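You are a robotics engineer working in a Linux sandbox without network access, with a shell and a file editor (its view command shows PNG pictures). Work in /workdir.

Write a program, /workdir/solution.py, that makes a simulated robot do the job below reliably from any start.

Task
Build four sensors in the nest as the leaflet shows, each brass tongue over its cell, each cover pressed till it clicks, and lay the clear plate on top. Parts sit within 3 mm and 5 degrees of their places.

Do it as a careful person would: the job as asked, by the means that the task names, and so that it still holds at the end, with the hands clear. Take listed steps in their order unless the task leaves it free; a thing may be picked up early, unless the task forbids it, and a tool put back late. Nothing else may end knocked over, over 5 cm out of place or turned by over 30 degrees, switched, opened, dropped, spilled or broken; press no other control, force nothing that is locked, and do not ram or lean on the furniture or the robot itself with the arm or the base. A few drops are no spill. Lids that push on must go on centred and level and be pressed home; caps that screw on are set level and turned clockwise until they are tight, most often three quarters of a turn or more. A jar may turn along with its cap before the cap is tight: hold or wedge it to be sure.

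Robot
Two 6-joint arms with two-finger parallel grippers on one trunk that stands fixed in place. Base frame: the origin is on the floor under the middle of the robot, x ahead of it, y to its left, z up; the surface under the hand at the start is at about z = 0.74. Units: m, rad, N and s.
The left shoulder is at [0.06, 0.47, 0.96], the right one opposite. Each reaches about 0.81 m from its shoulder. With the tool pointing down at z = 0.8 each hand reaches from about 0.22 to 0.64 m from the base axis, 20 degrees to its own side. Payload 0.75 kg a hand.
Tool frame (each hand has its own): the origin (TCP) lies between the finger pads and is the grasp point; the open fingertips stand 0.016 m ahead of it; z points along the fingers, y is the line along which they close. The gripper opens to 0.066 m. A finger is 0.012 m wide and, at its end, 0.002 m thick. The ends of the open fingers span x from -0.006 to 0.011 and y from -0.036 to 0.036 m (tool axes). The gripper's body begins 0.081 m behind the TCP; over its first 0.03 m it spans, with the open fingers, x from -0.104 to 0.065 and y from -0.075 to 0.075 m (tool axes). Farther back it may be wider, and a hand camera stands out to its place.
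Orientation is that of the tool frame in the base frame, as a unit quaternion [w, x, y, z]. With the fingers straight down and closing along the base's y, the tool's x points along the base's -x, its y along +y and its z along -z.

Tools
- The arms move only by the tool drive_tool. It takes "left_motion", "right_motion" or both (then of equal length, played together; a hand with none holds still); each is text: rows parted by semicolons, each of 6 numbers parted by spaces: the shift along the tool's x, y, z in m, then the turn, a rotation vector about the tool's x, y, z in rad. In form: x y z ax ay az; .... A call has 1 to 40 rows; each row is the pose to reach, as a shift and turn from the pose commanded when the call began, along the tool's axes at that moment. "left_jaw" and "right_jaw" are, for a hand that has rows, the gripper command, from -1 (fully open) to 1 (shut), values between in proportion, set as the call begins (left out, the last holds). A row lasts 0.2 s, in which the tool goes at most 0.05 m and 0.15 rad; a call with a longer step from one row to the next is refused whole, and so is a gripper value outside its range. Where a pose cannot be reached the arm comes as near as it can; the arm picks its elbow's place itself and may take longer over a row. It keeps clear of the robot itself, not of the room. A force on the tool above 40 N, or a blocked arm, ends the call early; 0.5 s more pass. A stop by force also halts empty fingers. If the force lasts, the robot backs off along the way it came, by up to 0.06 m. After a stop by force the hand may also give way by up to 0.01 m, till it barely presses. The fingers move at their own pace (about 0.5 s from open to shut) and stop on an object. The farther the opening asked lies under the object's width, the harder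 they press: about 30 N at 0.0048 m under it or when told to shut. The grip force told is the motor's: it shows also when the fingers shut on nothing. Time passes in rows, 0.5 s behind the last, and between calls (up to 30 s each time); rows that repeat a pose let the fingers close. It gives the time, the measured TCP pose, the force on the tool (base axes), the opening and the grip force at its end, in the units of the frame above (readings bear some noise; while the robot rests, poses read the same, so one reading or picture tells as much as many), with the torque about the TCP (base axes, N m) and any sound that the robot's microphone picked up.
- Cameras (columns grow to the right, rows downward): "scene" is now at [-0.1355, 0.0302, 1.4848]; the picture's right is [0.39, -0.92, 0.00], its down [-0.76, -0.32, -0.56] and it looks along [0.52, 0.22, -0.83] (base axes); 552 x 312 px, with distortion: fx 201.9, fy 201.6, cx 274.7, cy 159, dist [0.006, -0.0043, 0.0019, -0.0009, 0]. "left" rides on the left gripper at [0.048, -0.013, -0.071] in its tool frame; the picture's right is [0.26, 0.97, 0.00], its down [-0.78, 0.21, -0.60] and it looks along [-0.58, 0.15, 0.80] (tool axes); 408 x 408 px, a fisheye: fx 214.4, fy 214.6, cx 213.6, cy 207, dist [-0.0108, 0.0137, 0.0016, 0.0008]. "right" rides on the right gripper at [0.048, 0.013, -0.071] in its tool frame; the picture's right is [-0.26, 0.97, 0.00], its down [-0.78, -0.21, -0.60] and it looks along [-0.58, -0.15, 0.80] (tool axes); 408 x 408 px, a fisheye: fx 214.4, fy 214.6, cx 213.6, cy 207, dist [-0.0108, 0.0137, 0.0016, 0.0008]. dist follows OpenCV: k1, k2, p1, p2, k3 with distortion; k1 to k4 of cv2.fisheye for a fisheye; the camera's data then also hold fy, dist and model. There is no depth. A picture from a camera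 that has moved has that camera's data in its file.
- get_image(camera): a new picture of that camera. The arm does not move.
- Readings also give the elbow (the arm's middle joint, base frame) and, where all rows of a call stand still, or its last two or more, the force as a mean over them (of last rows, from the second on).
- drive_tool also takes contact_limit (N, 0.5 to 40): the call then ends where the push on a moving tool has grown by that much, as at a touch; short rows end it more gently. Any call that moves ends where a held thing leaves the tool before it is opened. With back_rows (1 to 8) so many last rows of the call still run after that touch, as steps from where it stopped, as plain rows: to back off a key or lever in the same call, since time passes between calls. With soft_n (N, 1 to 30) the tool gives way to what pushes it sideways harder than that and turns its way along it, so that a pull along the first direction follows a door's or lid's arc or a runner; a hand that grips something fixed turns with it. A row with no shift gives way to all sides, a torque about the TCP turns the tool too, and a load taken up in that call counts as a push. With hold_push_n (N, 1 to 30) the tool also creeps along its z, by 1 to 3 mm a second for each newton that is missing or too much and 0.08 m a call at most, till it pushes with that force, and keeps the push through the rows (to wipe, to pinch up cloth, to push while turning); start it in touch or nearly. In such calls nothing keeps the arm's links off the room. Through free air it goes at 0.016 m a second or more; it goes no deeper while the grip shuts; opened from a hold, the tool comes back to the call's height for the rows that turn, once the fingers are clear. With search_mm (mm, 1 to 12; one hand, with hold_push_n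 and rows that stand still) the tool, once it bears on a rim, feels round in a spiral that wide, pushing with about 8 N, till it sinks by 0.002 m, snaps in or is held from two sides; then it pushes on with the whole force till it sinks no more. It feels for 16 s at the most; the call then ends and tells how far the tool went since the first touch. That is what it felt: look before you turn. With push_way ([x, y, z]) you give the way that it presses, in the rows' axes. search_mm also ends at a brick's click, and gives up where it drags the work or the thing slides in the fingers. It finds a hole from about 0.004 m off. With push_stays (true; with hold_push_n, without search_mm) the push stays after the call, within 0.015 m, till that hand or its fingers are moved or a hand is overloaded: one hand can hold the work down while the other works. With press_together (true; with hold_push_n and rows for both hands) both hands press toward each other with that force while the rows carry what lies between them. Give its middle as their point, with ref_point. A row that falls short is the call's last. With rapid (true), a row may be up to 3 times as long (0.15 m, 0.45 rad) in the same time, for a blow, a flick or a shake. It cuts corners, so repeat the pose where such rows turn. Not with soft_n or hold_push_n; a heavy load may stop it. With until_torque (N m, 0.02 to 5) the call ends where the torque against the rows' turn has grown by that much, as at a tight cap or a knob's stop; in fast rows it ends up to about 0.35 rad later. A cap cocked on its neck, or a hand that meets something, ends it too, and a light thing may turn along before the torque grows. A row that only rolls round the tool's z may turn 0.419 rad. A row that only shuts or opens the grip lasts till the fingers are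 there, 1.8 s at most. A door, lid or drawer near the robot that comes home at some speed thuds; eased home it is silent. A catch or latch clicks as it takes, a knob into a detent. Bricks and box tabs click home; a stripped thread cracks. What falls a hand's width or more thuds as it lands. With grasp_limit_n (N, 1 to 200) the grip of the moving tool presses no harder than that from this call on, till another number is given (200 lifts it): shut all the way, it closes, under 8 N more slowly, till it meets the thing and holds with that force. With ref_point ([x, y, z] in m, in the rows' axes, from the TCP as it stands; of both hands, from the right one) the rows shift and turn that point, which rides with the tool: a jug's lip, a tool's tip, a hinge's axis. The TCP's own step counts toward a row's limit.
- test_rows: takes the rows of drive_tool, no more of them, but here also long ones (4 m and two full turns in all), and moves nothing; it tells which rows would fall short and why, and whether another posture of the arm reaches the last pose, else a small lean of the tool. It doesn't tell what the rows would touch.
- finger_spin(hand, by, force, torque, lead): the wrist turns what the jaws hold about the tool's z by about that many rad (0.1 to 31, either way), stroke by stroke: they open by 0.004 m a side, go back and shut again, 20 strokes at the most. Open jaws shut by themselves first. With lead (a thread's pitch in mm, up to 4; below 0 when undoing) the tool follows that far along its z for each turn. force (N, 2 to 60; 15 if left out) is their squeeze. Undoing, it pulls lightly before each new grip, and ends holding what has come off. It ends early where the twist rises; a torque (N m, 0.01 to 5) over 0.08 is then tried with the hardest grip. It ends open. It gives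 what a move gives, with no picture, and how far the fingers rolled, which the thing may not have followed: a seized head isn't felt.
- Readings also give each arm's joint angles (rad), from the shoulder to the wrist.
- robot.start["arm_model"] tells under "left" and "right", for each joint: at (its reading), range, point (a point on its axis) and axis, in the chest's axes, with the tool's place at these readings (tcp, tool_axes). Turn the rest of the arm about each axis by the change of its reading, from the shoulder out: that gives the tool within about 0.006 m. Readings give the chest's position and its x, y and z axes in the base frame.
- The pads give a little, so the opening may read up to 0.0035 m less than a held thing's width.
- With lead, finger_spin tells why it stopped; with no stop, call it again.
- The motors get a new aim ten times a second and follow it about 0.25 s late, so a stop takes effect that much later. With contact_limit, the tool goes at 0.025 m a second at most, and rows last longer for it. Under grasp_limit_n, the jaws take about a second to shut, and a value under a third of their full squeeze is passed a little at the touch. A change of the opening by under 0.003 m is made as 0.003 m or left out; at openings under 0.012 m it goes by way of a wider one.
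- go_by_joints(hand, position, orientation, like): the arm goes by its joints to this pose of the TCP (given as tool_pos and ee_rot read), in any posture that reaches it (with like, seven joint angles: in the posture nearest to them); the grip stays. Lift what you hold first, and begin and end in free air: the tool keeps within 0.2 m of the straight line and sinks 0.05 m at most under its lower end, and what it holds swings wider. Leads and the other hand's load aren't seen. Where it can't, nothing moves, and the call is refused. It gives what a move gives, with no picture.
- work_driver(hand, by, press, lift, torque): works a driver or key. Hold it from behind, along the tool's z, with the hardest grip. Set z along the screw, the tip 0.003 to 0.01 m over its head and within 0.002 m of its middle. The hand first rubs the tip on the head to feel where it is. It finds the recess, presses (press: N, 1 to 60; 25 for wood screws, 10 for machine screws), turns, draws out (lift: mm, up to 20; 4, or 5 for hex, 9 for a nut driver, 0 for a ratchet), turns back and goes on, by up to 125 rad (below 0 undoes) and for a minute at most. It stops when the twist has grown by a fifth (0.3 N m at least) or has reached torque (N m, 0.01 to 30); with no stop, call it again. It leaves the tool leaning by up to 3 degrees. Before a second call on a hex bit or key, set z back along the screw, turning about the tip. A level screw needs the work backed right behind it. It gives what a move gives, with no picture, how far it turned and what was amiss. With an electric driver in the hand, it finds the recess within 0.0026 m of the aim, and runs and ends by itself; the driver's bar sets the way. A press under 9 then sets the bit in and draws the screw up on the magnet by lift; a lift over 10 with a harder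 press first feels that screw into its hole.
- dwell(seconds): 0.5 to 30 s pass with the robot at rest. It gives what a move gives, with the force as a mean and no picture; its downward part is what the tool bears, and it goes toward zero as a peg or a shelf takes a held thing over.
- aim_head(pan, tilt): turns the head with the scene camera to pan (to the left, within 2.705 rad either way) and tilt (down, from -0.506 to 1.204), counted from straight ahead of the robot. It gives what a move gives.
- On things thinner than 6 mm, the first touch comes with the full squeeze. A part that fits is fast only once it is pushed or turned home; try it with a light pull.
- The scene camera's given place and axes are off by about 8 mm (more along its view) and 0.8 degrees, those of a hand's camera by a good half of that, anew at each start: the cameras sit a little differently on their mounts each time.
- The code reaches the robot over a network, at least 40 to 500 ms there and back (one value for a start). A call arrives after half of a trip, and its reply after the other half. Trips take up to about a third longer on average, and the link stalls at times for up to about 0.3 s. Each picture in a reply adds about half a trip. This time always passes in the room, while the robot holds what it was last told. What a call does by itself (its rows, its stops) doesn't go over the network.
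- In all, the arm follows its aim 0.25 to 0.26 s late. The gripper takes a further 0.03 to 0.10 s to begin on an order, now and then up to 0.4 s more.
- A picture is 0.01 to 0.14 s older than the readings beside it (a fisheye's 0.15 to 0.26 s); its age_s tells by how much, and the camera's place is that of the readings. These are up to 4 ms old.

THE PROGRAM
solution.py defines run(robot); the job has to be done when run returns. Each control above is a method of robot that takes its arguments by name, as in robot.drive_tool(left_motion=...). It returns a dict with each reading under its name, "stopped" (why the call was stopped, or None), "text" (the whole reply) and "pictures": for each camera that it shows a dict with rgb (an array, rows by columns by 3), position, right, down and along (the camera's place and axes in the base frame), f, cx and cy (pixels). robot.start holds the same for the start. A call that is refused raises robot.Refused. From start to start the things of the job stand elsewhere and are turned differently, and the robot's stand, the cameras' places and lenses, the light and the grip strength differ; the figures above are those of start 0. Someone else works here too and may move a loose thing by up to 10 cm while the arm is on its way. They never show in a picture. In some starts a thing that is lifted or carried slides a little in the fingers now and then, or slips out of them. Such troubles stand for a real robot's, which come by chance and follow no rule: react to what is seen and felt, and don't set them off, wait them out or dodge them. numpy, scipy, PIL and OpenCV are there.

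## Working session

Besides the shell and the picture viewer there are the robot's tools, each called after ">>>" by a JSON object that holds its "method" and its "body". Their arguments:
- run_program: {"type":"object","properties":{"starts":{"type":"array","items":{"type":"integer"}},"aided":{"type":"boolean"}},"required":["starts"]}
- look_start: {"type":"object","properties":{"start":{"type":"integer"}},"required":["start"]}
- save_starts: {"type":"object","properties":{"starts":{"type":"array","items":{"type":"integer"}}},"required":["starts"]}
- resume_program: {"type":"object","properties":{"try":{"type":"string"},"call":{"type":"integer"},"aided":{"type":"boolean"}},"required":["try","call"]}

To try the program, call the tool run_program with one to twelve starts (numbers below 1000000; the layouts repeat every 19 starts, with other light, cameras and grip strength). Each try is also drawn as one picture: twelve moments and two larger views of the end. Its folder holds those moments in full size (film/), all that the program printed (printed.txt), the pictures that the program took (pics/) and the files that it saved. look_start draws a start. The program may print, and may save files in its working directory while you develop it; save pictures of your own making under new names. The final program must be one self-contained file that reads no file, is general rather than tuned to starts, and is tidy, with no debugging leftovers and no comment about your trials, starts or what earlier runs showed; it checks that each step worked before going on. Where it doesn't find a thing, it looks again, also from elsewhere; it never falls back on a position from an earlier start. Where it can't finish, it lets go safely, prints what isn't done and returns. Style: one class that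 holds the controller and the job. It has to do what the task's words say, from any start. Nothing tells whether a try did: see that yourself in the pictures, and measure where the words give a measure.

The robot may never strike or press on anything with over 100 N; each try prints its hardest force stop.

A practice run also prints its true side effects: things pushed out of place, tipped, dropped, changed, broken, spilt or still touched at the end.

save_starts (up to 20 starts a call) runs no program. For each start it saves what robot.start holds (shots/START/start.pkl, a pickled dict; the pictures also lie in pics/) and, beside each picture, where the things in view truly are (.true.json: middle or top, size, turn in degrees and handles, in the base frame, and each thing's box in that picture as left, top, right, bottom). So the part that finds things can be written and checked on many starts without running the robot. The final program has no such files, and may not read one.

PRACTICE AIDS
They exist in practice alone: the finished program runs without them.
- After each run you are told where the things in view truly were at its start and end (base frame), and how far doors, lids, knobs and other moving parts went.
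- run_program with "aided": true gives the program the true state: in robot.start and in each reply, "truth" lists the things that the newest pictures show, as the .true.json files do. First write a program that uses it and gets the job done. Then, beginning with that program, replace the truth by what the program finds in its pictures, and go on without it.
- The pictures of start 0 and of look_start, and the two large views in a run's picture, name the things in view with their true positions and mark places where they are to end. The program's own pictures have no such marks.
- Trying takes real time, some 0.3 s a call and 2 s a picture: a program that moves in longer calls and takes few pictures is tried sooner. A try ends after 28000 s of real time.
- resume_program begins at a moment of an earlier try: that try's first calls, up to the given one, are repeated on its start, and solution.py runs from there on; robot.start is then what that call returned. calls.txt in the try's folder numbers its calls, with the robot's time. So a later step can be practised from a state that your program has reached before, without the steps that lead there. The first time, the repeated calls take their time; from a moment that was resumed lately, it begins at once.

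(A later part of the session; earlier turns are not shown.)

>>> {"method": "run_program", "body": {"starts": [3,4,6,8,13,5,7,9,10,11], "aided": true}}

```text
start 3: the program ran to its end; ended at 2071 s after 868 calls; force stops 0; side effects: none; picture: runs/018_start3/film.png
truly, at the start (base frame, m): sensor nest middle [0.465, 0.04, 0.779], turned -90.0 degrees; sensor shell middle [0.331, 0.251, 0.763], turned -94.0 degrees; button cell middle [0.44, -0.135, 0.761], turned -90.0 degrees; radio module middle [0.542, -0.107, 0.755], turned 7.0 degrees; sensor shell middle [0.333, 0.35, 0.763], turned -171.0 degrees; button cell middle [0.44, -0.193, 0.761], turned -90.0 degrees; radio module middle [0.298, 0.097, 0.755], turned 138.0 degrees; sensor shell middle [0.465, 0.246, 0.763], turned -88.0 degrees; button cell middle [0.44, -0.251, 0.761], turned -90.0 degrees; radio module middle [0.342, -0.358, 0.755], turned -9.0 degrees; sensor shell middle [0.465, 0.357, 0.763], turned -85.0 degrees; button cell middle [0.44, -0.309, 0.761], turned -90.0 degrees; radio module middle [0.469, -0.368, 0.75], turned 23.0 degrees; weight plate middle [0.575, 0.31, 0.776], turned -90.0 degrees; snap cover middle [0.313, -0.031, 0.757], turned 176.0 degrees; snap cover middle [0.515, -0.275, 0.757], turned -90.0 degrees
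truly, at the end (base frame, m): sensor nest middle [0.466, 0.041, 0.779], turned -90.0 degrees; sensor shell middle [0.412, -0.006, 0.777], turned 90.0 degrees; sensor shell middle [0.412, 0.088, 0.777], turned 90.0 degrees; button cell middle [0.498, 0.012, 0.777], turned 136.0 degrees; radio module middle [0.432, 0.096, 0.779], turned 90.0 degrees; sensor shell middle [0.519, -0.006, 0.777], turned -90.0 degrees; button cell middle [0.499, 0.105, 0.777], turned 30.0 degrees; radio module middle [0.498, -0.013, 0.779], turned -91.0 degrees; sensor shell middle [0.519, 0.087, 0.777], turned -90.0 degrees; button cell middle [0.432, 0.071, 0.777], turned 117.0 degrees; radio module middle [0.472, -0.372, 0.744], turned 0.0 degrees; weight plate middle [0.575, 0.311, 0.776], turned -90.0 degrees; snap cover middle [0.313, -0.03, 0.757], turned 176.0 degrees; snap cover middle [0.433, -0.006, 0.779], turned 90.0 degrees; snap cover middle [0.61, -0.128, 0.757], turned 108.0 degrees; snap cover middle [0.585, -0.274, 0.757], turned -90.0 degrees
Setback: the cell does not go in.
Setback: the cell does not go in.
Setback: a module is not where it was.
Setback: a module is not where it was.
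Stopping: a part can't be found or can't be brought to its place.
Not done: module in pocket 4, cover in pocket 2, cover in pocket 3, cover in pocket 4, plate.
real 1593 s cpu 270

start 4: the program ran to its end; ended at 1844 s after 883 calls; force stops 0; side effects: none; picture: runs/018_start4/film.png
truly, at the start (base frame, m): sensor nest middle [0.463, 0.036, 0.779], turned -90.0 degrees; sensor shell middle [0.306, -0.06, 0.768], turned -93.0 degrees; button cell middle [0.439, -0.139, 0.761], turned -90.0 degrees; radio module middle [0.591, -0.018, 0.755], turned -79.0 degrees; sensor shell middle [0.318, 0.333, 0.763], turned -177.0 degrees; button cell middle [0.44, -0.197, 0.761], turned -90.0 degrees; radio module middle [0.612, -0.169, 0.755], turned -13.0 degrees; sensor shell middle [0.462, 0.242, 0.763], turned -88.0 degrees; button cell middle [0.44, -0.255, 0.761], turned -90.0 degrees; radio module middle [0.312, -0.275, 0.755], turned 79.0 degrees; sensor shell middle [0.447, 0.453, 0.759], turned 69.0 degrees; button cell middle [0.441, -0.313, 0.761], turned -90.0 degrees; radio module middle [0.37, -0.271, 0.755], turned -169.0 degrees; weight plate middle [0.571, 0.307, 0.776], turned -90.0 degrees; snap cover middle [0.515, -0.168, 0.757], turned -90.0 degrees; snap cover middle [0.516, -0.278, 0.757], turned -90.0 degrees
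truly, at the end (base frame, m): sensor nest middle [0.463, 0.036, 0.779], turned -90.0 degrees; sensor shell middle [0.517, -0.01, 0.777], turned -89.0 degrees; sensor shell middle [0.409, 0.083, 0.777], turned 91.0 degrees; sensor shell middle [0.516, 0.084, 0.777], turned -90.0 degrees; sensor shell middle [0.41, -0.011, 0.777], turned 91.0 degrees; weight plate middle [0.462, 0.037, 0.803], turned 91.0 degrees; snap cover middle [0.431, -0.011, 0.779], turned -90.0 degrees; snap cover middle [0.496, -0.01, 0.779], turned 91.0 degrees; snap cover middle [0.496, 0.084, 0.779], turned 90.0 degrees; snap cover middle [0.43, 0.083, 0.779], turned -90.0 degrees
Setback: the fingers were held up.
Setback: the fingers were held up.
Setback: the fingers were held up.
Setback: the fingers were held up.
Setback: the fingers were held up.
Setback: the fingers were held up.
Setback: the fingers were held up.
Setback: the fingers were held up.
Setback: the grip on a cell missed.
Setback: the cell's seat is out of this grip's reach.
Setback: the cover needs another grip.
Setback: a cover is not where it was.
Four sensors are built and the plate lies on top.
real 1390 s cpu 169

start 6: the program ran to its end; ended at 1638 s after 809 calls; force stops 0; side effects: none; picture: runs/018_start6/film.png
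truly, at the start (base frame, m): sensor nest middle [0.515, 0.04, 0.779], turned -90.0 degrees; sensor shell middle [0.396, 0.238, 0.763], turned -72.0 degrees; button cell middle [0.49, -0.135, 0.761], turned -90.0 degrees; radio module middle [0.349, -0.316, 0.755], turned -38.0 degrees; sensor shell middle [0.376, 0.434, 0.766], turned -170.0 degrees; button cell middle [0.49, -0.193, 0.761], turned -90.0 degrees; radio module middle [0.355, 0.13, 0.755], turned 7.0 degrees; sensor shell middle [0.515, 0.246, 0.763], turned -88.0 degrees; button cell middle [0.49, -0.251, 0.761], turned -90.0 degrees; radio module middle [0.378, -0.209, 0.755], turned -115.0 degrees; sensor shell middle [0.515, 0.406, 0.763], turned -137.0 degrees; button cell middle [0.49, -0.309, 0.761], turned -90.0 degrees; radio module middle [0.441, -0.291, 0.755], turned 31.0 degrees; weight plate middle [0.625, 0.31, 0.776], turned -90.0 degrees; snap cover middle [0.555, -0.134, 0.757], turned -54.0 degrees; snap cover middle [0.565, -0.275, 0.757], turned -90.0 degrees
truly, at the end (base frame, m): sensor nest middle [0.485, 0.004, 0.778], turned -84.0 degrees; sensor shell middle [0.436, -0.048, 0.776], turned 96.0 degrees; sensor shell middle [0.543, -0.037, 0.776], turned -84.0 degrees; sensor shell middle [0.533, 0.057, 0.776], turned -84.0 degrees; sensor shell middle [0.428, 0.046, 0.776], turned 96.0 degrees; weight plate middle [0.484, 0.005, 0.802], turned -84.0 degrees; snap cover middle [0.448, 0.049, 0.779], turned -84.0 degrees; snap cover middle [0.457, -0.046, 0.779], turned -85.0 degrees; snap cover middle [0.523, -0.039, 0.779], turned 96.0 degrees; snap cover middle [0.513, 0.054, 0.779], turned 96.0 degrees
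Setback: stopped in row 1 (left hand): the held thing left the tool.
Setback: the cover needs another grip.
Four sensors are built and the plate lies on top.
real 1308 s cpu 156

start 8: the program ran to its end; ended at 894 s after 309 calls; force stops 0; side effects: none; picture: runs/018_start8/film.png
truly, at the start (base frame, m): sensor nest middle [0.515, -0.01, 0.779], turned -90.0 degrees; sensor shell middle [0.41, 0.194, 0.763], turned -94.0 degrees; button cell middle [0.49, -0.185, 0.761], turned -90.0 degrees; radio module middle [0.647, -0.101, 0.755], turned -23.0 degrees; sensor shell middle [0.42, 0.304, 0.763], turned 7.0 degrees; button cell middle [0.49, -0.243, 0.761], turned -90.0 degrees; radio module middle [0.433, -0.264, 0.755], turned -4.0 degrees; sensor shell middle [0.515, 0.196, 0.763], turned -88.0 degrees; button cell middle [0.49, -0.301, 0.761], turned -90.0 degrees; radio module middle [0.403, -0.419, 0.749], turned 32.0 degrees; sensor shell middle [0.515, 0.307, 0.763], turned -85.0 degrees; button cell middle [0.49, -0.359, 0.761], turned -90.0 degrees; radio module middle [0.362, -0.296, 0.755], turned 155.0 degrees; weight plate middle [0.625, 0.26, 0.776], turned -90.0 degrees; snap cover middle [0.505, -0.419, 0.754], turned 3.0 degrees; snap cover middle [0.544, -0.337, 0.757], turned -110.0 degrees
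truly, at the end (base frame, m): sensor nest middle [0.504, -0.002, 0.779], turned -85.0 degrees; sensor shell middle [0.456, -0.054, 0.777], turned 95.0 degrees; button cell middle [0.49, -0.185, 0.761], turned -90.0 degrees; radio module middle [0.647, -0.101, 0.755], turned -23.0 degrees; sensor shell middle [0.448, 0.04, 0.777], turned 95.0 degrees; button cell middle [0.49, -0.243, 0.761], turned -90.0 degrees; radio module middle [0.433, -0.264, 0.755], turned -4.0 degrees; sensor shell middle [0.515, 0.196, 0.763], turned -88.0 degrees; button cell middle [0.49, -0.301, 0.761], turned -90.0 degrees; radio module middle [0.404, -0.419, 0.749], turned 31.0 degrees; sensor shell middle [0.553, 0.05, 0.777], turned -85.0 degrees; button cell middle [0.49, -0.359, 0.761], turned -90.0 degrees; radio module middle [0.362, -0.296, 0.755], turned 155.0 degrees; weight plate middle [0.625, 0.26, 0.776], turned -90.0 degrees; snap cover middle [0.506, -0.42, 0.753], turned 0.0 degrees; snap cover middle [0.544, -0.337, 0.757], turned -110.0 degrees
Stopping: a part can't be found or can't be brought to its place.
Not done: shell in pocket 2, cell in pocket 1, module in pocket 1, cover in pocket 1, cell in pocket 2, cell in pocket 3, cell in pocket 4, module in pocket 2, module in pocket 3, module in pocket 4, cover in pocket 2, cover in pocket 3, cover in pocket 4, plate.
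real 1059 s cpu 360

start 13: the program ran to its end; ended at 1666 s after 890 calls; force stops 0; side effects: none; picture: runs/018_start13/film.png
truly, at the start (base frame, m): sensor nest middle [0.46, -0.121, 0.779], turned -90.0 degrees; sensor shell middle [0.343, 0.052, 0.763], turned 100.0 degrees; button cell middle [0.436, -0.296, 0.761], turned -90.0 degrees; radio module middle [0.59, -0.106, 0.755], turned -35.0 degrees; sensor shell middle [0.331, 0.295, 0.759], turned 64.0 degrees; button cell middle [0.436, -0.354, 0.761], turned -90.0 degrees; radio module middle [0.334, -0.379, 0.755], turned -92.0 degrees; sensor shell middle [0.459, 0.085, 0.763], turned -88.0 degrees; button cell middle [0.436, -0.412, 0.761], turned -90.0 degrees; radio module middle [0.33, -0.083, 0.755], turned -170.0 degrees; sensor shell middle [0.445, 0.199, 0.763], turned 89.0 degrees; button cell middle [0.437, -0.47, 0.761], turned -90.0 degrees; radio module middle [0.306, -0.513, 0.755], turned -22.0 degrees; weight plate middle [0.568, 0.15, 0.776], turned -90.0 degrees; snap cover middle [0.511, -0.326, 0.757], turned -90.0 degrees; snap cover middle [0.511, -0.436, 0.757], turned -90.0 degrees
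truly, at the end (base frame, m): sensor nest middle [0.46, -0.121, 0.779], turned -90.0 degrees; sensor shell middle [0.513, -0.168, 0.777], turned -90.0 degrees; sensor shell middle [0.513, -0.074, 0.777], turned -90.0 degrees; sensor shell middle [0.407, -0.169, 0.777], turned 90.0 degrees; sensor shell middle [0.407, -0.075, 0.777], turned 90.0 degrees; weight plate middle [0.568, 0.15, 0.776], turned -90.0 degrees; snap cover middle [0.427, -0.169, 0.779], turned -90.0 degrees; snap cover middle [0.427, -0.075, 0.779], turned -89.0 degrees; snap cover middle [0.492, -0.075, 0.779], turned 91.0 degrees; snap cover middle [0.492, -0.168, 0.779], turned -89.0 degrees
Setback: the cell's seat is out of this grip's reach.
Setback: the cell's seat is out of this grip's reach.
Setback: the cell's seat is out of this grip's reach.
Setback: the cell's seat is out of this grip's reach.
Stopping: a part can't be found or can't be brought to its place.
Not done: plate.
real 1316 s cpu 166

start 5: the program ran to its end; ended at 1240 s after 654 calls; force stops 0; side effects: none; picture: runs/018_start5/film.png
truly, at the start (base frame, m): sensor nest middle [0.458, 0.002, 0.779], turned -88.0 degrees; sensor shell middle [0.346, 0.201, 0.763], turned -92.0 degrees; button cell middle [0.441, -0.174, 0.761], turned -88.0 degrees; radio module middle [0.315, -0.336, 0.755], turned 8.0 degrees; sensor shell middle [0.34, 0.322, 0.763], turned 39.0 degrees; button cell middle [0.443, -0.232, 0.761], turned -88.0 degrees; radio module middle [0.578, -0.162, 0.755], turned -129.0 degrees; sensor shell middle [0.45, 0.207, 0.763], turned -86.0 degrees; button cell middle [0.445, -0.29, 0.761], turned -88.0 degrees; radio module middle [0.394, -0.338, 0.755], turned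 -164.0 degrees; sensor shell middle [0.457, 0.338, 0.763], turned -177.0 degrees; button cell middle [0.448, -0.348, 0.761], turned -88.0 degrees; radio module middle [0.309, -0.224, 0.755], turned 105.0 degrees; weight plate middle [0.557, 0.276, 0.776], turned -88.0 degrees; snap cover middle [0.319, -0.031, 0.757], turned -122.0 degrees; snap cover middle [0.521, -0.311, 0.757], turned -88.0 degrees
truly, at the end (base frame, m): sensor nest middle [0.458, 0.002, 0.779], turned -88.0 degrees; sensor shell middle [0.407, -0.048, 0.777], turned 92.0 degrees; sensor shell middle [0.513, -0.044, 0.777], turned -88.0 degrees; sensor shell middle [0.509, 0.05, 0.777], turned -88.0 degrees; sensor shell middle [0.403, 0.047, 0.777], turned 92.0 degrees; weight plate middle [0.457, 0.002, 0.803], turned 92.0 degrees; snap cover middle [0.489, 0.05, 0.779], turned -88.0 degrees; snap cover middle [0.427, -0.047, 0.779], turned -88.0 degrees; snap cover middle [0.423, 0.048, 0.779], turned -87.0 degrees; snap cover middle [0.493, -0.044, 0.779], turned 92.0 degrees
Four sensors are built and the plate lies on top.
real 1109 s cpu 140

start 7: the program ran to its end; ended at 1774 s after 926 calls; force stops 0; side effects: none; picture: runs/018_start7/film.png
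truly, at the start (base frame, m): sensor nest middle [0.445, 0.029, 0.779], turned 14.0 degrees; sensor shell middle [0.364, 0.247, 0.763], turned -95.0 degrees; button cell middle [0.44, -0.132, 0.761], turned -91.0 degrees; radio module middle [0.291, -0.162, 0.749], turned -88.0 degrees; sensor shell middle [0.344, 0.349, 0.763], turned 99.0 degrees; button cell middle [0.439, -0.19, 0.761], turned -91.0 degrees; radio module middle [0.317, -0.226, 0.755], turned 112.0 degrees; sensor shell middle [0.467, 0.313, 0.763], turned -66.0 degrees; button cell middle [0.439, -0.248, 0.761], turned -91.0 degrees; radio module middle [0.389, -0.336, 0.755], turned 93.0 degrees; sensor shell middle [0.474, 0.453, 0.76], turned 63.0 degrees; button cell middle [0.438, -0.306, 0.761], turned -91.0 degrees; radio module middle [0.298, -0.292, 0.755], turned -49.0 degrees; weight plate middle [0.579, 0.312, 0.776], turned -91.0 degrees; snap cover middle [0.51, -0.13, 0.757], turned 24.0 degrees; snap cover middle [0.514, -0.273, 0.757], turned -91.0 degrees
truly, at the end (base frame, m): sensor nest middle [0.445, 0.029, 0.779], turned 14.0 degrees; sensor shell middle [0.387, 0.069, 0.777], turned 14.0 degrees; sensor shell middle [0.478, 0.092, 0.777], turned 14.0 degrees; sensor shell middle [0.412, -0.034, 0.777], turned -166.0 degrees; sensor shell middle [0.504, -0.011, 0.777], turned -166.0 degrees; weight plate middle [0.445, 0.028, 0.803], turned -166.0 degrees; snap cover middle [0.407, -0.014, 0.779], turned 14.0 degrees; snap cover middle [0.499, 0.008, 0.779], turned 14.0 degrees; snap cover middle [0.483, 0.072, 0.779], turned 14.0 degrees; snap cover middle [0.392, 0.049, 0.779], turned -166.0 degrees
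Setback: the shell's seat is out of this grip's reach.
Setback: the cell does not go in.
Setback: the module needs another grip.
Setback: the fingers were held up.
Setback: the module needs another grip.
Setback: the fingers were held up.
Setback: the module needs another grip.
Setback: the fingers were held up.
Setback: the module needs another grip.
Setback: the fingers were held up.
Four sensors are built and the plate lies on top.
real 1399 s cpu 189

start 9: the program ran to its end; ended at 1797 s after 917 calls; force stops 0; side effects: none; picture: runs/018_start9/film.png
truly, at the start (base frame, m): sensor nest middle [0.397, -0.091, 0.779], turned 177.0 degrees; sensor shell middle [0.354, 0.106, 0.763], turned 74.0 degrees; button cell middle [0.431, -0.222, 0.761], turned -88.0 degrees; radio module middle [0.301, -0.26, 0.755], turned -37.0 degrees; sensor shell middle [0.335, 0.264, 0.763], turned -89.0 degrees; button cell middle [0.433, -0.28, 0.761], turned -88.0 degrees; radio module middle [0.575, -0.17, 0.755], turned -146.0 degrees; sensor shell middle [0.444, 0.215, 0.763], turned 79.0 degrees; button cell middle [0.435, -0.338, 0.761], turned -88.0 degrees; radio module middle [0.525, -0.23, 0.755], turned 71.0 degrees; sensor shell middle [0.342, 0.376, 0.753], turned 12.0 degrees; button cell middle [0.437, -0.396, 0.761], turned -88.0 degrees; radio module middle [0.368, -0.419, 0.755], turned 133.0 degrees; weight plate middle [0.551, 0.227, 0.776], turned -88.0 degrees; snap cover middle [0.303, -0.351, 0.757], turned -86.0 degrees; snap cover middle [0.511, -0.36, 0.757], turned -88.0 degrees
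truly, at the end (base frame, m): sensor nest middle [0.397, -0.09, 0.779], turned 177.0 degrees; sensor shell middle [0.352, -0.035, 0.777], turned -3.0 degrees; sensor shell middle [0.347, -0.141, 0.777], turned 177.0 degrees; sensor shell middle [0.446, -0.039, 0.777], turned -3.0 degrees; sensor shell middle [0.441, -0.145, 0.777], turned 177.0 degrees; weight plate middle [0.551, 0.227, 0.776], turned -88.0 degrees; snap cover middle [0.442, -0.125, 0.779], turned 177.0 degrees; snap cover middle [0.351, -0.056, 0.779], turned 178.0 degrees; snap cover middle [0.444, -0.06, 0.779], turned 178.0 degrees; snap cover middle [0.348, -0.121, 0.779], turned 178.0 degrees
Setback: the cell's seat is out of this grip's reach.
Setback: the cell's seat is out of this grip's reach.
Setback: the cell's seat is out of this grip's reach.
Setback: the cell's seat is out of this grip's reach.
Setback: the cell's seat is out of this grip's reach.
Setback: the cell's seat is out of this grip's reach.
Stopping: a part can't be found or can't be brought to its place.
Not done: plate.
real 1441 s cpu 209

start 10: the program ran to its end; ended at 1781 s after 914 calls; force stops 0; side effects: none; picture: runs/018_start10/film.png
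truly, at the start (base frame, m): sensor nest middle [0.515, -0.11, 0.779], turned -90.0 degrees; sensor shell middle [0.41, 0.094, 0.763], turned -94.0 degrees; button cell middle [0.49, -0.285, 0.761], turned -90.0 degrees; radio module middle [0.39, 0.016, 0.755], turned -134.0 degrees; sensor shell middle [0.41, 0.205, 0.763], turned -91.0 degrees; button cell middle [0.49, -0.343, 0.761], turned -90.0 degrees; radio module middle [0.368, -0.056, 0.755], turned -60.0 degrees; sensor shell middle [0.515, 0.096, 0.763], turned -88.0 degrees; button cell middle [0.49, -0.401, 0.761], turned -90.0 degrees; radio module middle [0.636, -0.221, 0.755], turned -169.0 degrees; sensor shell middle [0.513, 0.226, 0.763], turned 33.0 degrees; button cell middle [0.49, -0.459, 0.761], turned -90.0 degrees; radio module middle [0.413, -0.486, 0.755], turned -136.0 degrees; weight plate middle [0.625, 0.16, 0.776], turned -90.0 degrees; snap cover middle [0.565, -0.315, 0.757], turned -90.0 degrees; snap cover middle [0.565, -0.425, 0.757], turned -90.0 degrees
truly, at the end (base frame, m): sensor nest middle [0.515, -0.109, 0.779], turned -90.0 degrees; sensor shell middle [0.568, -0.156, 0.777], turned -90.0 degrees; sensor shell middle [0.461, -0.157, 0.777], turned 90.0 degrees; sensor shell middle [0.462, -0.062, 0.777], turned 90.0 degrees; sensor shell middle [0.568, -0.063, 0.777], turned -90.0 degrees; weight plate middle [0.625, 0.16, 0.776], turned -90.0 degrees; snap cover middle [0.482, -0.157, 0.779], turned -90.0 degrees; snap cover middle [0.547, -0.156, 0.779], turned 90.0 degrees; snap cover middle [0.548, -0.063, 0.779], turned 90.0 degrees; snap cover middle [0.483, -0.062, 0.779], turned -91.0 degrees
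Setback: a shell is not where it was.
Stopping: a part can't be found or can't be brought to its place.
Not done: plate.
real 1370 s cpu 187

start 11: the program ran to its end; ended at 1260 s after 681 calls; force stops 0; side effects: none; picture: runs/018_start11/film.png
truly, at the start (base frame, m): sensor nest middle [0.445, 0.018, 0.779], turned -3.0 degrees; sensor shell middle [0.346, 0.196, 0.763], turned -107.0 degrees; button cell middle [0.436, -0.14, 0.761], turned -90.0 degrees; radio module middle [0.309, -0.257, 0.755], turned -79.0 degrees; sensor shell middle [0.354, 0.35, 0.763], turned -91.0 degrees; button cell middle [0.436, -0.198, 0.761], turned -90.0 degrees; radio module middle [0.445, -0.367, 0.755], turned 73.0 degrees; sensor shell middle [0.463, 0.225, 0.763], turned 169.0 degrees; button cell middle [0.436, -0.256, 0.761], turned -90.0 degrees; radio module middle [0.309, -0.19, 0.755], turned -178.0 degrees; sensor shell middle [0.422, 0.441, 0.762], turned 86.0 degrees; button cell middle [0.436, -0.314, 0.761], turned -90.0 degrees; radio module middle [0.362, -0.251, 0.755], turned -13.0 degrees; weight plate middle [0.569, 0.306, 0.776], turned -90.0 degrees; snap cover middle [0.511, -0.169, 0.757], turned -90.0 degrees; snap cover middle [0.511, -0.279, 0.757], turned -90.0 degrees
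truly, at the end (base frame, m): sensor nest middle [0.445, 0.018, 0.779], turned -3.0 degrees; sensor shell middle [0.4, 0.074, 0.777], turned -3.0 degrees; sensor shell middle [0.395, -0.032, 0.777], turned 177.0 degrees; sensor shell middle [0.495, 0.069, 0.777], turned -3.0 degrees; sensor shell middle [0.489, -0.037, 0.777], turned 177.0 degrees; weight plate middle [0.444, 0.019, 0.803], turned 177.0 degrees; snap cover middle [0.396, -0.012, 0.779], turned 177.0 degrees; snap cover middle [0.399, 0.053, 0.779], turned -3.0 degrees; snap cover middle [0.494, 0.049, 0.779], turned 177.0 degrees; snap cover middle [0.49, -0.017, 0.779], turned 177.0 degrees
Four sensors are built and the plate lies on top.
real 1106 s cpu 140
```

```bash
cd /workdir; for s in 8 6; do echo == $s; grep -E "NESTAT|RESURVEY|MISHAP|HELDUP|ANCHOR|calib" runs/018_start$s/log.txt | head -30; done; echo == 3;  grep -E "PLAN (mod|cell)|SEEK|RESURVEY|MISHAP|HELDUP|FOUND mod|relocate mod" runs/018_start3/log.txt | head -60
```

```text
== 8
   0 ANCHOR left
   1 ANCHOR right
  53 calib rms 0.65 [8 8] nest [508.3 -12.8 765.7] -90.0
  67 NESTAT [497.1  -4.9 764.5] -84.9 moved [-11.5   8.1  -1.9]
 158 RESURVEY
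 188 RESURVEY
 218 RESURVEY
 248 RESURVEY
 278 RESURVEY
 308 RESURVEY
== 6
   0 ANCHOR left
   1 ANCHOR right
  53 calib rms 0.60 [8 7] nest [510.9  40.5 765.2] -89.4
  70 NESTAT [491.4   9.6 764.1] -79.1 moved [-19.9 -30.6  -1.4]
  90 NESTAT [481.5   3.5 764.2] -84.1 moved [-9.6 -5.6 -0.5]
 187 MISHAP stopped in row 1 (left hand): the held thing left the tool gaps [ 0.0 65.6]
 188 ANCHOR left
 708 MISHAP the cover needs another grip gaps [ 0.0 51.9]
== 3
  53 FOUND module [ 542.8 -109.7  749.2] yaw 6 slope 1
  53 FOUND module [ 340.1 -362.0  748.6] yaw -8 slope 0
  53 FOUND module [287.2  99.8 743.7] yaw 144 slope 34
  53 FOUND module [ 467.4 -365.5  744.4] yaw 28 slope 35
 168 PLAN cell 0 right    lean -9 cost 0.1 [ 433.3 -139.0  757.2] slope 0
 204 PLAN module 0 right    lean -14 cost 0.6 [ 542.8 -109.7  749.2] slope 1
 207 relocate module 0.53 [ -1.2   0.4  -1.0  11.3 -14.1  10.4]
 209 relocate module 0.43 [-0.1 -0.2  0.3 -0.3 -1.1 -4.1]
 273 PLAN cell 1 right    lean -24 cost 0.7 [ 432.5 -254.9  757.1] slope 0
 377 MISHAP the cell does not go in gaps [66.0 23.1]
 386 PLAN cell 1 right    lean -24 cost 0.6 [ 432.8 -196.9  757.3] slope 0
 495 MISHAP the cell does not go in gaps [66.0 23.1]
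 503 PLAN cell 2 right    lean -24 cost 0.6 [ 359.7 -140.3  749.2] slope 0
 532 PLAN cell 1 right    lean -24 cost 0.7 [ 432.3 -312.5  757.5] slope 0
 563 PLAN cell 3 right relay   lean -9 cost 7.2 [ 510.3 -149.5  749.2] slope 0
 581 PLAN cell 3 left    lean -24 cost 0.6 [ 337.6 -109.0  749.2] slope 0
 625 PLAN module 2 right    lean -19 cost 0.3 [ 340.1 -362.0  748.6] slope 0
 629 relocate module 0.37 [ 1.4  0.3 -0.6  6.9  8.6 -3.9]
 631 relocate module 0.46 [ 0.2  0.0 -0.2 -0.3  0.2  1.5]
 657 PLAN module 1 left    lean -9 cost 0.9 [287.2  99.8 743.7] slope 34
 661 MISHAP a module is not where it was gaps [33.0 65.3]
 661 SEEK module [287.2  99.8 743.7]
 670 FOUND module [283.9 103.7 741.4] yaw 172 slope 29
 670 PLAN module 1 left    lean -14 cost 0.4 [283.9 103.7 741.4] slope 29
 673 relocate module 0.64 [ -2.1  -0.0   2.3  18.0 -42.8   5.5]
 675 relocate module 0.49 [  0.0  -0.3   0.3 -11.3 -11.2   1.7]
 704 PLAN module 3 right relay   lean -9 cost 7.5 [ 467.4 -365.5  744.4] slope 35
 708 MISHAP a module is not where it was gaps [66.0 32.3]
 708 SEEK module [ 467.4 -365.5  744.4]
 717 FOUND module [ 471.9 -375.4  734.6] yaw 0 slope 0
 717 RESURVEY
 747 FOUND module [ 471.8 -375.4  735.3] yaw 0 slope 0
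 747 RESURVEY
 777 FOUND module [ 471.4 -375.8  735.7] yaw 0 slope 0
 777 RESURVEY
 807 FOUND module [ 471.6 -375.1  736.8] yaw 0 slope 0
 807 RESURVEY
 837 FOUND module [ 472.1 -374.9  736.3] yaw 0 slope 0
 837 RESURVEY
 867 FOUND module [ 471.4 -376.0  735.9] yaw 0 slope 0
 867 RESURVEY
```

```bash
cd /workdir; echo == 3; awk '$1>=273 && $1<=377' runs/018_start3/log.txt | grep -E "held|DOWN|home|HELDUP" | cut -c1-150 | head -24; echo == 7;  grep -B14 "does not go in" runs/018_start7/log.txt | grep -E "held|DOWN|home|HELDUP|PLAN" | cut -c1-150; echo == 13; grep -B7 "out of this grip" runs/018_start13/log.txt | grep -E "held|PLAN" | cut -c1-150;  echo == 9; grep -B9 "out of this grip" runs/018_start9/log.txt | grep -E "held|PLAN" | cut -c1-150
```

```text
== 3
 280 home n=1 [-1.4 -1.5  1.5 -1.3 -1.3  1.2]
 283 home n=3 [-0.1 -0.5 -0.8 -0.1 -0.5 -1.2]
 288 held cell 0.65 62 [-0.2  0.2  1.9  7.3 -4.5  1.9] gap 23.1 tip [ 4.9 -0.3  0.1]
 290 held cell 0.79 62 [ 0.0  0.0  0.3 11.6 -9.3  4.6] gap 23.1 tip [ 4.9 -0.3 -0.2]
 293 home n=3 [ 0.6 -0.3 -0.7  0.6 -0.3 -0.4]
 295 held cell 0.79 61 [ 0.0 -0.0  0.1  9.0 -6.6  4.1] gap 23.1 tip [ 4.9 -0.3 -0.3]
 295 DOWN? cell False xy [0.8 0.2] z [3.5 4.2 3.7 4.1] TRUE z 3.3..8.3 tilt 1
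 299 home n=2 [-0.1  0.3 -0.7 -0.2  0.3 -0.7]
 301 held cell 0.80 61 [ 0.0  0.0  0.1  2.9 -4.2  0.8] gap 23.1 tip [ 4.8 -0.4 -0.4]
 301 DOWN? cell False xy [0.3 1.9] z [4.1 4.4 4.4 4.2] TRUE z 3.3..8.3 tilt 1
 306 home n=3 [-0.3 -0.2 -0.4 -0.4 -0.2 -0.4]
 308 held cell 0.79 61 [-0.0  0.0 -0.2  1.9 -5.1  0.5] gap 23.1 tip [ 4.9 -0.4 -0.2]
 308 DOWN? cell False xy [0.6 2.0] z [4.0 4.4 4.3 4.1] TRUE z 3.3..9.3 tilt 1
 313 home n=3 [-0.3  0.8 -0.6 -0.4  0.8 -0.5]
 315 held cell 0.80 61 [ 0.0  0.0  0.0  5.4 -2.7  2.3] gap 23.1 tip [ 4.8 -0.4 -0.2]
 315 DOWN? cell False xy [0.5 1.5] z [3.9 4.3 4.1 4.2] TRUE z 3.3..8.3 tilt 1
 320 home n=3 [-0.4 -0.1  0.1 -0.4 -0.1  0.2]
 322 held cell 0.79 61 [ 0.0 -0.0  0.2  5.2 -0.7  2.2] gap 23.1 tip [ 4.8 -0.4 -0.4]
 322 DOWN? cell False xy [1.0 1.8] z [4.2 4.6 4.3 4.5] TRUE z 3.3..8.3 tilt 1
 327 home n=3 [-0.2  0.9  0.6 -0.3  0.9  0.8]
 329 held cell 0.80 61 [-0.0  0.1 -0.3 -0.6 -4.3 -0.6] gap 23.1 tip [ 4.8 -0.5 -0.1]
 329 DOWN? cell False xy [0.1 1.4] z [3.8 4.2 4.0 4.0] TRUE z 3.3..8.3 tilt 1
 335 home n=4 [-0.6 -0.2 -0.1 -0.7 -0.2 -0.1]
 337 held cell 0.80 61 [-0.0  0.0 -0.1  0.7 -1.4  0.1] gap 23.1 tip [ 4.8 -0.5  0.0]
== 7
 328 DOWN? cell False xy [0.1 0.9] z [4.4 4.7 4.6 4.5] TRUE z 4.3..10.3 tilt 2
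 333 home n=3 [-0.6  0.1 -0.0 -0.6  0.0 -0.0]
 335 held cell 0.52 65 [  0.1  -0.1  -0.0 -12.9 -11.6   2.7] gap 23.0 tip [-0.7 -1.9 -2.1]
 335 DOWN? cell False xy [0.4 0.1] z [4.7 4.8 4.8 4.6] TRUE z 3.3..9.3 tilt 1
 343 home n=6 [0.5 0.5 1.3 0.5 0.4 1.4]
 345 held cell 0.52 66 [-0.0 -0.0  0.1 -2.3 -3.8  0.8] gap 23.0 tip [-0.7 -1.9 -2.2]
 345 DOWN? cell False xy [2.6 2.0] z [5.0 4.9 5.1 4.8] TRUE z 3.3..9.3 tilt 1
 351 HELDUP n=4 [0.7 1.5 1.6 0.7 1.5 1.8]
== 13
 306 held cell 0.58 53 [  0.2  -0.7  -1.3 258.7   5.9  -1.0] gap 23.0 tip [-0.2 -2.8  3.0]
 330 held cell 0.50 53 [  0.1   2.5  -1.1 259.6   9.6  -0.5] gap 23.0 tip [-0.1 -4.3  3.7]
 352 held cell 0.49 52 [  0.1   1.3  -0.8 252.5  -3.4  -0.1] gap 23.0 tip [-0.1 -2.1  4.5]
 374 held cell 0.53 53 [  0.2   0.0   0.2 248.3   4.2  -0.5] gap 23.0 tip [-0.2 -2.6  2.7]
== 9
 382 held cell 0.42 61 [   1.4   -0.2   -3.7    8.8 -187.8   -0.4] gap 23.1 tip [-2.3  0.3  5.9]
 384 held cell 0.46 60 [  0.2  -0.0   0.3   1.1 -27.6   0.1] gap 23.1 tip [-2.4  0.3  5.6]
 388 held cell 0.53 61 [  0.3  -0.0  -0.4  24.1 100.9  -8.3] gap 23.1 tip [-3.3  0.4  5.7]
 392 PLAN cell 1 right    lean -4 cost 0.0 [ 369.7 -229.3  748.3] slope 0
 408 held cell 0.52 63 [  -0.2   -0.5    1.5  -10.6 -236.1   -0.7] gap 23.0 tip [-0.1  0.4  1.8]
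 411 held cell 0.48 59 [ 0.6 -0.1 -0.7 26.0 75.7 -7.5] gap 23.0 tip [-0.9  0.6  2.4]
 415 PLAN cell 1 right    lean -4 cost 0.3 [ 369.9 -229.2  748.3] slope 0
 431 held cell 0.44 61 [   1.3   -0.4   -1.0   22.9 -292.0    1.3] gap 23.0 tip [-2.1  0.4  3.5]
 435 held cell 0.53 64 [ -0.3   0.3   1.5  25.0 235.4 -17.9] gap 23.0 tip [-2.1  0.1  1.5]
 439 PLAN cell 1 right    lean -4 cost 0.6 [ 369.3 -229.4  748.3] slope 0
 455 held cell 0.49 58 [   2.3   -0.6   -0.5  -17.4 -315.9   -1.4] gap 23.0 tip [-1.3  0.5  4.1]
 459 held cell 0.56 64 [ -0.2   0.2   2.4  10.8 233.9  -1.4] gap 23.0 tip [-1.4  0.3  1.4]
 463 PLAN cell 1 right    lean -4 cost 0.9 [ 371.3 -229.2  748.3] slope 0
 477 held cell 0.49 59 [   1.0   -0.5   -1.9  -16.4 -222.9   -0.1] gap 23.0 tip [-1.1  0.4  4.2]
 500 held cell 0.41 64 [ -0.2  -0.2   0.9 -43.9 -68.0   3.2] gap 23.0 tip [-0.6  0.2  1.4]
 502 held cell 0.54 58 [   2.0   -0.2   -1.1   15.0 -295.7  -13.0] gap 23.0 tip [-1.7  0.4  3.1]
```

```bash
cd /workdir; echo == 4; grep -E "PLAN|HELDUP|MISHAP|relocate|SEEK|FOUND" runs/018_start4/log.txt | awk '$1>53' | grep -B5 MISHAP | cut -c1-130 | head -70; echo == 7; grep -E "PLAN|HELDUP|MISHAP|relocate|SEEK|FOUND" runs/018_start7/log.txt | awk '$1>53' | grep -B4 -E "MISHAP the (fing|mod)" | cut -c1-130 | head -40
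```

```text
== 4
 146 PLAN shell 2 right    lean -9 cost 4.8 [292.0 -65.2 745.9] slope 26
 153 relocate shell 0.58 [ -0.5   1.2   1.4 -30.5  18.2   9.1]
 155 relocate shell 0.57 [ 0.3 -0.0  0.1 -1.8 -3.9  0.6]
 155 HELDUP n=0 [-18.6  -2.1  31.7 -19.0  -2.1  32.6]
 155 HELDUP n=0 [-21.9  -1.9  39.0 -22.3  -1.9  39.8]
 157 MISHAP the fingers were held up gaps [65.8 44.1]
 157 PLAN shell 2 right    lean -9 cost 6.4 [292.5 -65.1 747.7] slope 24
 162 relocate shell 0.59 [ 0.1 -0.2 -0.1  3.1 -0.4 -1.3]
 164 relocate shell 0.58 [ 0.0  0.0 -0.0 -1.5 -1.3 -0.2]
 164 HELDUP n=0 [-14.1  -4.1  29.8 -14.1  -3.8  29.7]
 164 HELDUP n=0 [-17.4  -3.9  37.1 -17.4  -3.6  37.0]
 166 MISHAP the fingers were held up gaps [65.8 44.1]
 166 PLAN shell 2 right    lean -9 cost 7.5 [292.4 -65.2 747.5] slope 24
 171 relocate shell 0.57 [-0.5  0.2 -0.0  4.9 -0.1 -0.6]
 173 relocate shell 0.57 [ 0.3 -0.0  0.2 -1.6 -0.3 -0.1]
 173 HELDUP n=0 [-14.5  -3.6  30.1 -14.5  -3.5  30.2]
 173 HELDUP n=0 [-17.8  -3.4  37.4 -17.9  -3.3  37.5]
 175 MISHAP the fingers were held up gaps [65.8 44.1]
 175 PLAN shell 2 left relay   lean 0 cost 8.1 [292.5 -65.0 747.7] slope 24
 182 relocate shell 0.53 [-1.1  0.7  1.3 12.1  7.5  2.4]
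 184 relocate shell 0.53 [-0.3 -0.3 -0.5 -4.0 -3.8 -0.9]
 184 HELDUP n=0 [-9.1 -8.8 25.3 -9.2 -9.1 25.5]
 184 HELDUP n=0 [-12.5  -8.6  32.6 -12.6  -8.9  32.8]
 186 MISHAP the fingers were held up gaps [43.8 44.1]
 186 PLAN shell 2 right relay   lean -4 cost 8.5 [292.7 -63.6 748.7] slope 25
 191 relocate shell 0.52 [  0.7   0.4  -0.5  -3.5 -24.0  -2.3]
 193 relocate shell 0.50 [-0.0 -0.0 -0.0  0.9  2.5  2.5]
 193 HELDUP n=0 [-12.4   4.8  25.5 -12.4   4.4  25.4]
 193 HELDUP n=0 [-15.8   5.0  32.8 -15.8   4.6  32.7]
 195 MISHAP the fingers were held up gaps [43.8 44.1]
 195 PLAN shell 2 right    lean 15 cost 7.8 [293.1 -64.3 748.3] slope 24
 200 relocate shell 0.44 [-0.1 -0.8  0.1  9.7 -0.1 -0.6]
 202 relocate shell 0.44 [-0.1  0.0  0.0 -0.3  1.3 -2.7]
 202 HELDUP n=0 [-14.4  -5.2  30.7 -14.5  -5.5  30.8]
 202 HELDUP n=0 [-17.8  -5.0  38.0 -17.9  -5.3  38.0]
 204 MISHAP the fingers were held up gaps [43.8 44.1]
 204 PLAN shell 2 right    lean 15 cost 9.0 [292.4 -64.1 748.1] slope 25
 209 relocate shell 0.45 [-0.2  0.4  0.0 -1.3  0.9  1.0]
 211 relocate shell 0.45 [ 0.3 -0.1  0.2  1.1 -3.5 -0.0]
 211 HELDUP n=0 [-16.1  -4.8  31.0 -16.1  -5.2  30.9]
 211 HELDUP n=0 [-19.6  -4.6  38.2 -19.5  -5.0  38.1]
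 213 MISHAP the fingers were held up gaps [43.8 44.1]
 213 PLAN shell 2 right    lean -9 cost 9.5 [292.5 -64.2 748.4] slope 25
 218 relocate shell 0.58 [  0.8  -0.5  -0.7 -23.8  24.5   2.6]
 220 relocate shell 0.58 [ 0.0  0.1  0.1  4.0 -3.4 -0.7]
 220 HELDUP n=0 [-15.0  -2.1  30.2 -15.2  -1.9  30.7]
 220 HELDUP n=0 [-18.3  -1.9  37.5 -18.5  -1.7  38.0]
 222 MISHAP the fingers were held up gaps [43.8 44.1]
--
 229 relocate shell 0.48 [ -0.5   0.8  -0.1  20.9 -13.9   0.5]
 231 relocate shell 0.45 [-0.1 -0.0  0.3 -0.9  2.8  0.5]
 253 PLAN cell 0 right    lean 0 cost 0.1 [ 438.2 -263.1  756.0] slope 0
 258 relocate cell 0.60 [ 0.8  0.2  2.2  0.1  0.0 -0.2]
 260 relocate cell 0.52 [ 0.4  0.4  1.2 -1.2 -1.1 10.2]
 269 MISHAP the grip on a cell missed gaps [65.8 66.1]
 269 SEEK cell [ 437.2 -262.5  759.4]
 278 FOUND cell [ 437.7 -262.0  756.3] yaw 1 slope 0
 278 PLAN cell 0 right    lean 0 cost 0.1 [ 438.9 -146.5  757.6] slope 0
 281 relocate cell 0.57 [  0.3  -0.8  -0.7 -10.9   0.6   4.4]
 283 relocate cell 0.51 [ 0.1 -0.4  0.6  0.6 -1.5  9.8]
 293 MISHAP the cell's seat is out of this grip's reach gaps [65.8 22.9]
--
 732 PLAN cover 1 right    lean -24 cost 0.9 [ 584.4 -286.9  746.8] slope 0
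 736 relocate cover 0.80 [ 1.4  1.9  0.8 13.3  0.2  1.8]
 738 relocate cover 0.79 [-0.3 -0.0  0.5  2.5 -0.7 -0.9]
 772 PLAN cover 3 right relay   lean -9 cost 7.9 [ 457.2 -376.3  743.4] slope 28
 776 relocate cover 0.70 [   0.9   -5.3    2.8 -114.1   13.5   64.9]
 776 MISHAP the cover needs another grip gaps [65.8 43.5]
 776 PLAN cover 3 right relay   lean -4 cost 7.5 [ 457.7 -382.3  743.4] slope 21
 780 MISHAP a cover is not where it was gaps [65.8 43.5]
== 7
 517 relocate module 0.34 [ 1.5 -1.0 -1.0 -3.8 11.9 -4.7]
 519 relocate module 0.36 [ 0.0 -0.3 -0.2 -1.1 -1.8 -0.5]
 557 PLAN module 2 left    lean -19 cost 3.7 [ 293.8 -167.4  747.8] slope 34
 562 relocate module 0.60 [  2.0  -0.3  -2.9  71.8 -15.3 -81.7]
 562 MISHAP the module needs another grip gaps [33.0 65.8]
--
 569 relocate module 0.70 [  1.1  -2.3  -0.2 -78.8 -28.9   1.0]
 571 relocate module 0.70 [  0.1  -0.3   0.4 -40.6  -1.8   3.4]
 571 HELDUP n=0 [-29.3  10.2  65.0 -26.6   9.7  61.0]
 571 HELDUP n=0 [-33.5  10.3  71.8 -30.8   9.8  67.8]
 573 MISHAP the fingers were held up gaps [33.0 32.8]
 573 PLAN module 2 left    lean 25 cost 4.9 [ 293.0 -170.7  743.9] slope 31
 579 relocate module 0.49 [  1.3   2.8   0.1 107.9  97.9  -0.5]
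 579 MISHAP the module needs another grip gaps [33.0 32.8]
--
 585 relocate module 0.67 [ -1.7  -2.9  -0.7 -41.2 -18.5   8.0]
 587 relocate module 0.68 [  0.0  -0.0  -0.2 -38.8 -19.6  -5.1]
 587 HELDUP n=0 [-26.9  13.2  73.0 -24.9  13.2  70.3]
 587 HELDUP n=0 [-31.3  13.3  79.7 -29.3  13.3  77.0]
 589 MISHAP the fingers were held up gaps [33.0 32.8]
 589 PLAN module 2 right relay rough  lean -44 cost 14.0 [ 293.5 -170.3  743.1] slope 33
 594 relocate module 0.58 [ -1.5  -0.5  -0.2  87.6 -19.9   4.7]
 594 MISHAP the module needs another grip gaps [33.0 44.8]
--
 625 PLAN module 2 right relay rough  lean -44 cost 12.3 [ 291.6 -170.5  742.4] slope 32
 628 relocate module 0.55 [  0.3   1.5  -1.4  65.6 -35.0  -2.9]
 630 relocate module 0.50 [-0.5  0.6  0.9 20.6  4.7 10.5]
 633 HELDUP n=2 [-3.1  2.5  6.1 -3.3  2.7  6.8]
 635 MISHAP the fingers were held up gaps [66.1 44.5]
--
 666 FOUND cover [ 509.8 -130.6  748.1] yaw 23 slope 0
 666 FOUND module [ 289.0 -169.2  742.9] yaw -92 slope 19
 666 PLAN module 2 left    lean -29 cost 4.0 [ 289.0 -169.2  742.9] slope 19
 671 relocate module 0.42 [ -1.1   2.5  -0.5  42.0 -35.2  40.9]
 671 MISHAP the module needs another grip gaps [33.0 65.5]
 671 PLAN module 2 left    lean 30 cost 6.6 [ 291.6 -168.3  743.3] slope 21
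 675 relocate module 0.47 [ 2.5  0.7  0.6  5.9 13.8 14.8]
 677 relocate module 0.49 [ -0.2  -0.2   0.6 -17.1 -26.7  -5.7]
 681 HELDUP n=3 [ 0.0 -3.0  3.7 -0.3 -2.9  4.6]
 683 MISHAP the fingers were held up gaps [33.0 65.5]
```

```bash
cd /workdir; cat dev/mv.py; python3 dev/mv.py 018_start4 147 157; grep TEXT runs/018_start4/log.txt | awk '$1>146 && $1<160' | cut -c1-220; cat runs/018_start*/log.txt | grep TEXT | cut -c11-70 | sed 's/[0-9.-]\+/N/g' | sort | uniq -c | sort -rn | head -20
```

```text
"""python3 dev/mv.py RUN FROM TO : per call force, goal miss, joints"""
import sys; sys.path.insert(0,'/workdir/dev')
from rp import *
run,a,b_=sys.argv[1],int(sys.argv[2]),int(sys.argv[3]); b=builder(run); N={n['call']:n for n in b.notes if n['kind']=='move'}
np.set_printoptions(precision=1,floatmode='fixed'); arm=b.arms[0]
for k in range(a,b_+1):
    name,kw,r=b.tape[k]
    if name!='drive_tool': print(k,name); continue
    arm=[x for x in b.arms if x.name+'_motion' in kw][0]; b.reading=r; T=b.tool(arm); n=N.get(k)
    print(k,arm.name,'rows',kw[arm.name+'_motion'].count(';')+1,'tip',apply(T,TIP)*1e3,'miss',(apply(T,TIP)-apply(tool_pose(arm,n['goal']),TIP))*1e3 if n else '','F',np.array(r[arm.name+'_ft_force']),'gap %.1f'%(b.gap(arm)*1e3),'q',np.array2string(b.joints(arm),precision=2),'str %.3f'%stretch(arm,T),(r['stopped'] or '')[:30])
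147 left rows 3 tip [430.9   3.6 824.5] miss [-0.7 -0.1 -0.6] F [ 0.3 -0.9 -5.8] gap 65.8 q [0.85 0.90 0.88 0.15 1.24 2.37] str 0.571 
148 left rows 40 tip [420.1 441.4 938.4] miss  F [ 8.9 -1.1  0.2] gap 65.8 q [0.06 0.05 1.86 0.03 1.19 0.42] str 0.407 
149 left rows 13 tip [327.7 520.2 935.2] miss [0.8 0.2 1.2] F [ 6.9  0.1 -0.3] gap 65.8 q [-0.18 -0.20  2.17  0.00  1.18 -0.18] str 0.335 
150 right rows 40 tip [ 370.0 -230.0  870.7] miss  F [-5.2 -5.5  0.3] gap 44.1 q [ 0.85  0.14  2.08 -0.50  0.77 -2.11] str 0.356 
151 right rows 17 tip [265.0 -87.4 840.7] miss [0.1 0.2 0.9] F [-1.4 -4.8  1.7] gap 44.1 q [ 1.26  0.27  2.04 -0.70  0.62 -2.88] str 0.365 
152 right rows 4 tip [265.1 -86.8 798.9] miss [0.1 0.8 1.4] F [1.2 1.3 3.6] gap 44.1 q [ 1.26  0.38  2.06 -0.84  0.53 -2.72] str 0.360 
153 get_image
154 right rows 7 tip [268.0 -84.1 790.0] miss [-16.4  -2.5  26.8] F [-5.8 -7.8  8.7] gap 44.1 q [ 1.25  0.40  2.06 -0.85  0.49 -2.72] str 0.362 
155 get_image
156 right rows 4 tip [268.4 -83.5 789.8] miss  F [ -6.1 -10.0   7.4] gap 36.0 q [ 1.25  0.41  2.05 -0.85  0.49 -2.73] str 0.363 
157 right rows 2 tip [267.7 -86.4 791.9] miss [-14.2  -4.6  23.2] F [ 1.0 -0.6 -6.7] gap 44.1 q [ 1.25  0.40  2.05 -0.82  0.52 -2.75] str 0.364 
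     33 heard: snap
      1 stopped in row N (left hand): the held thing left the tool; 
```

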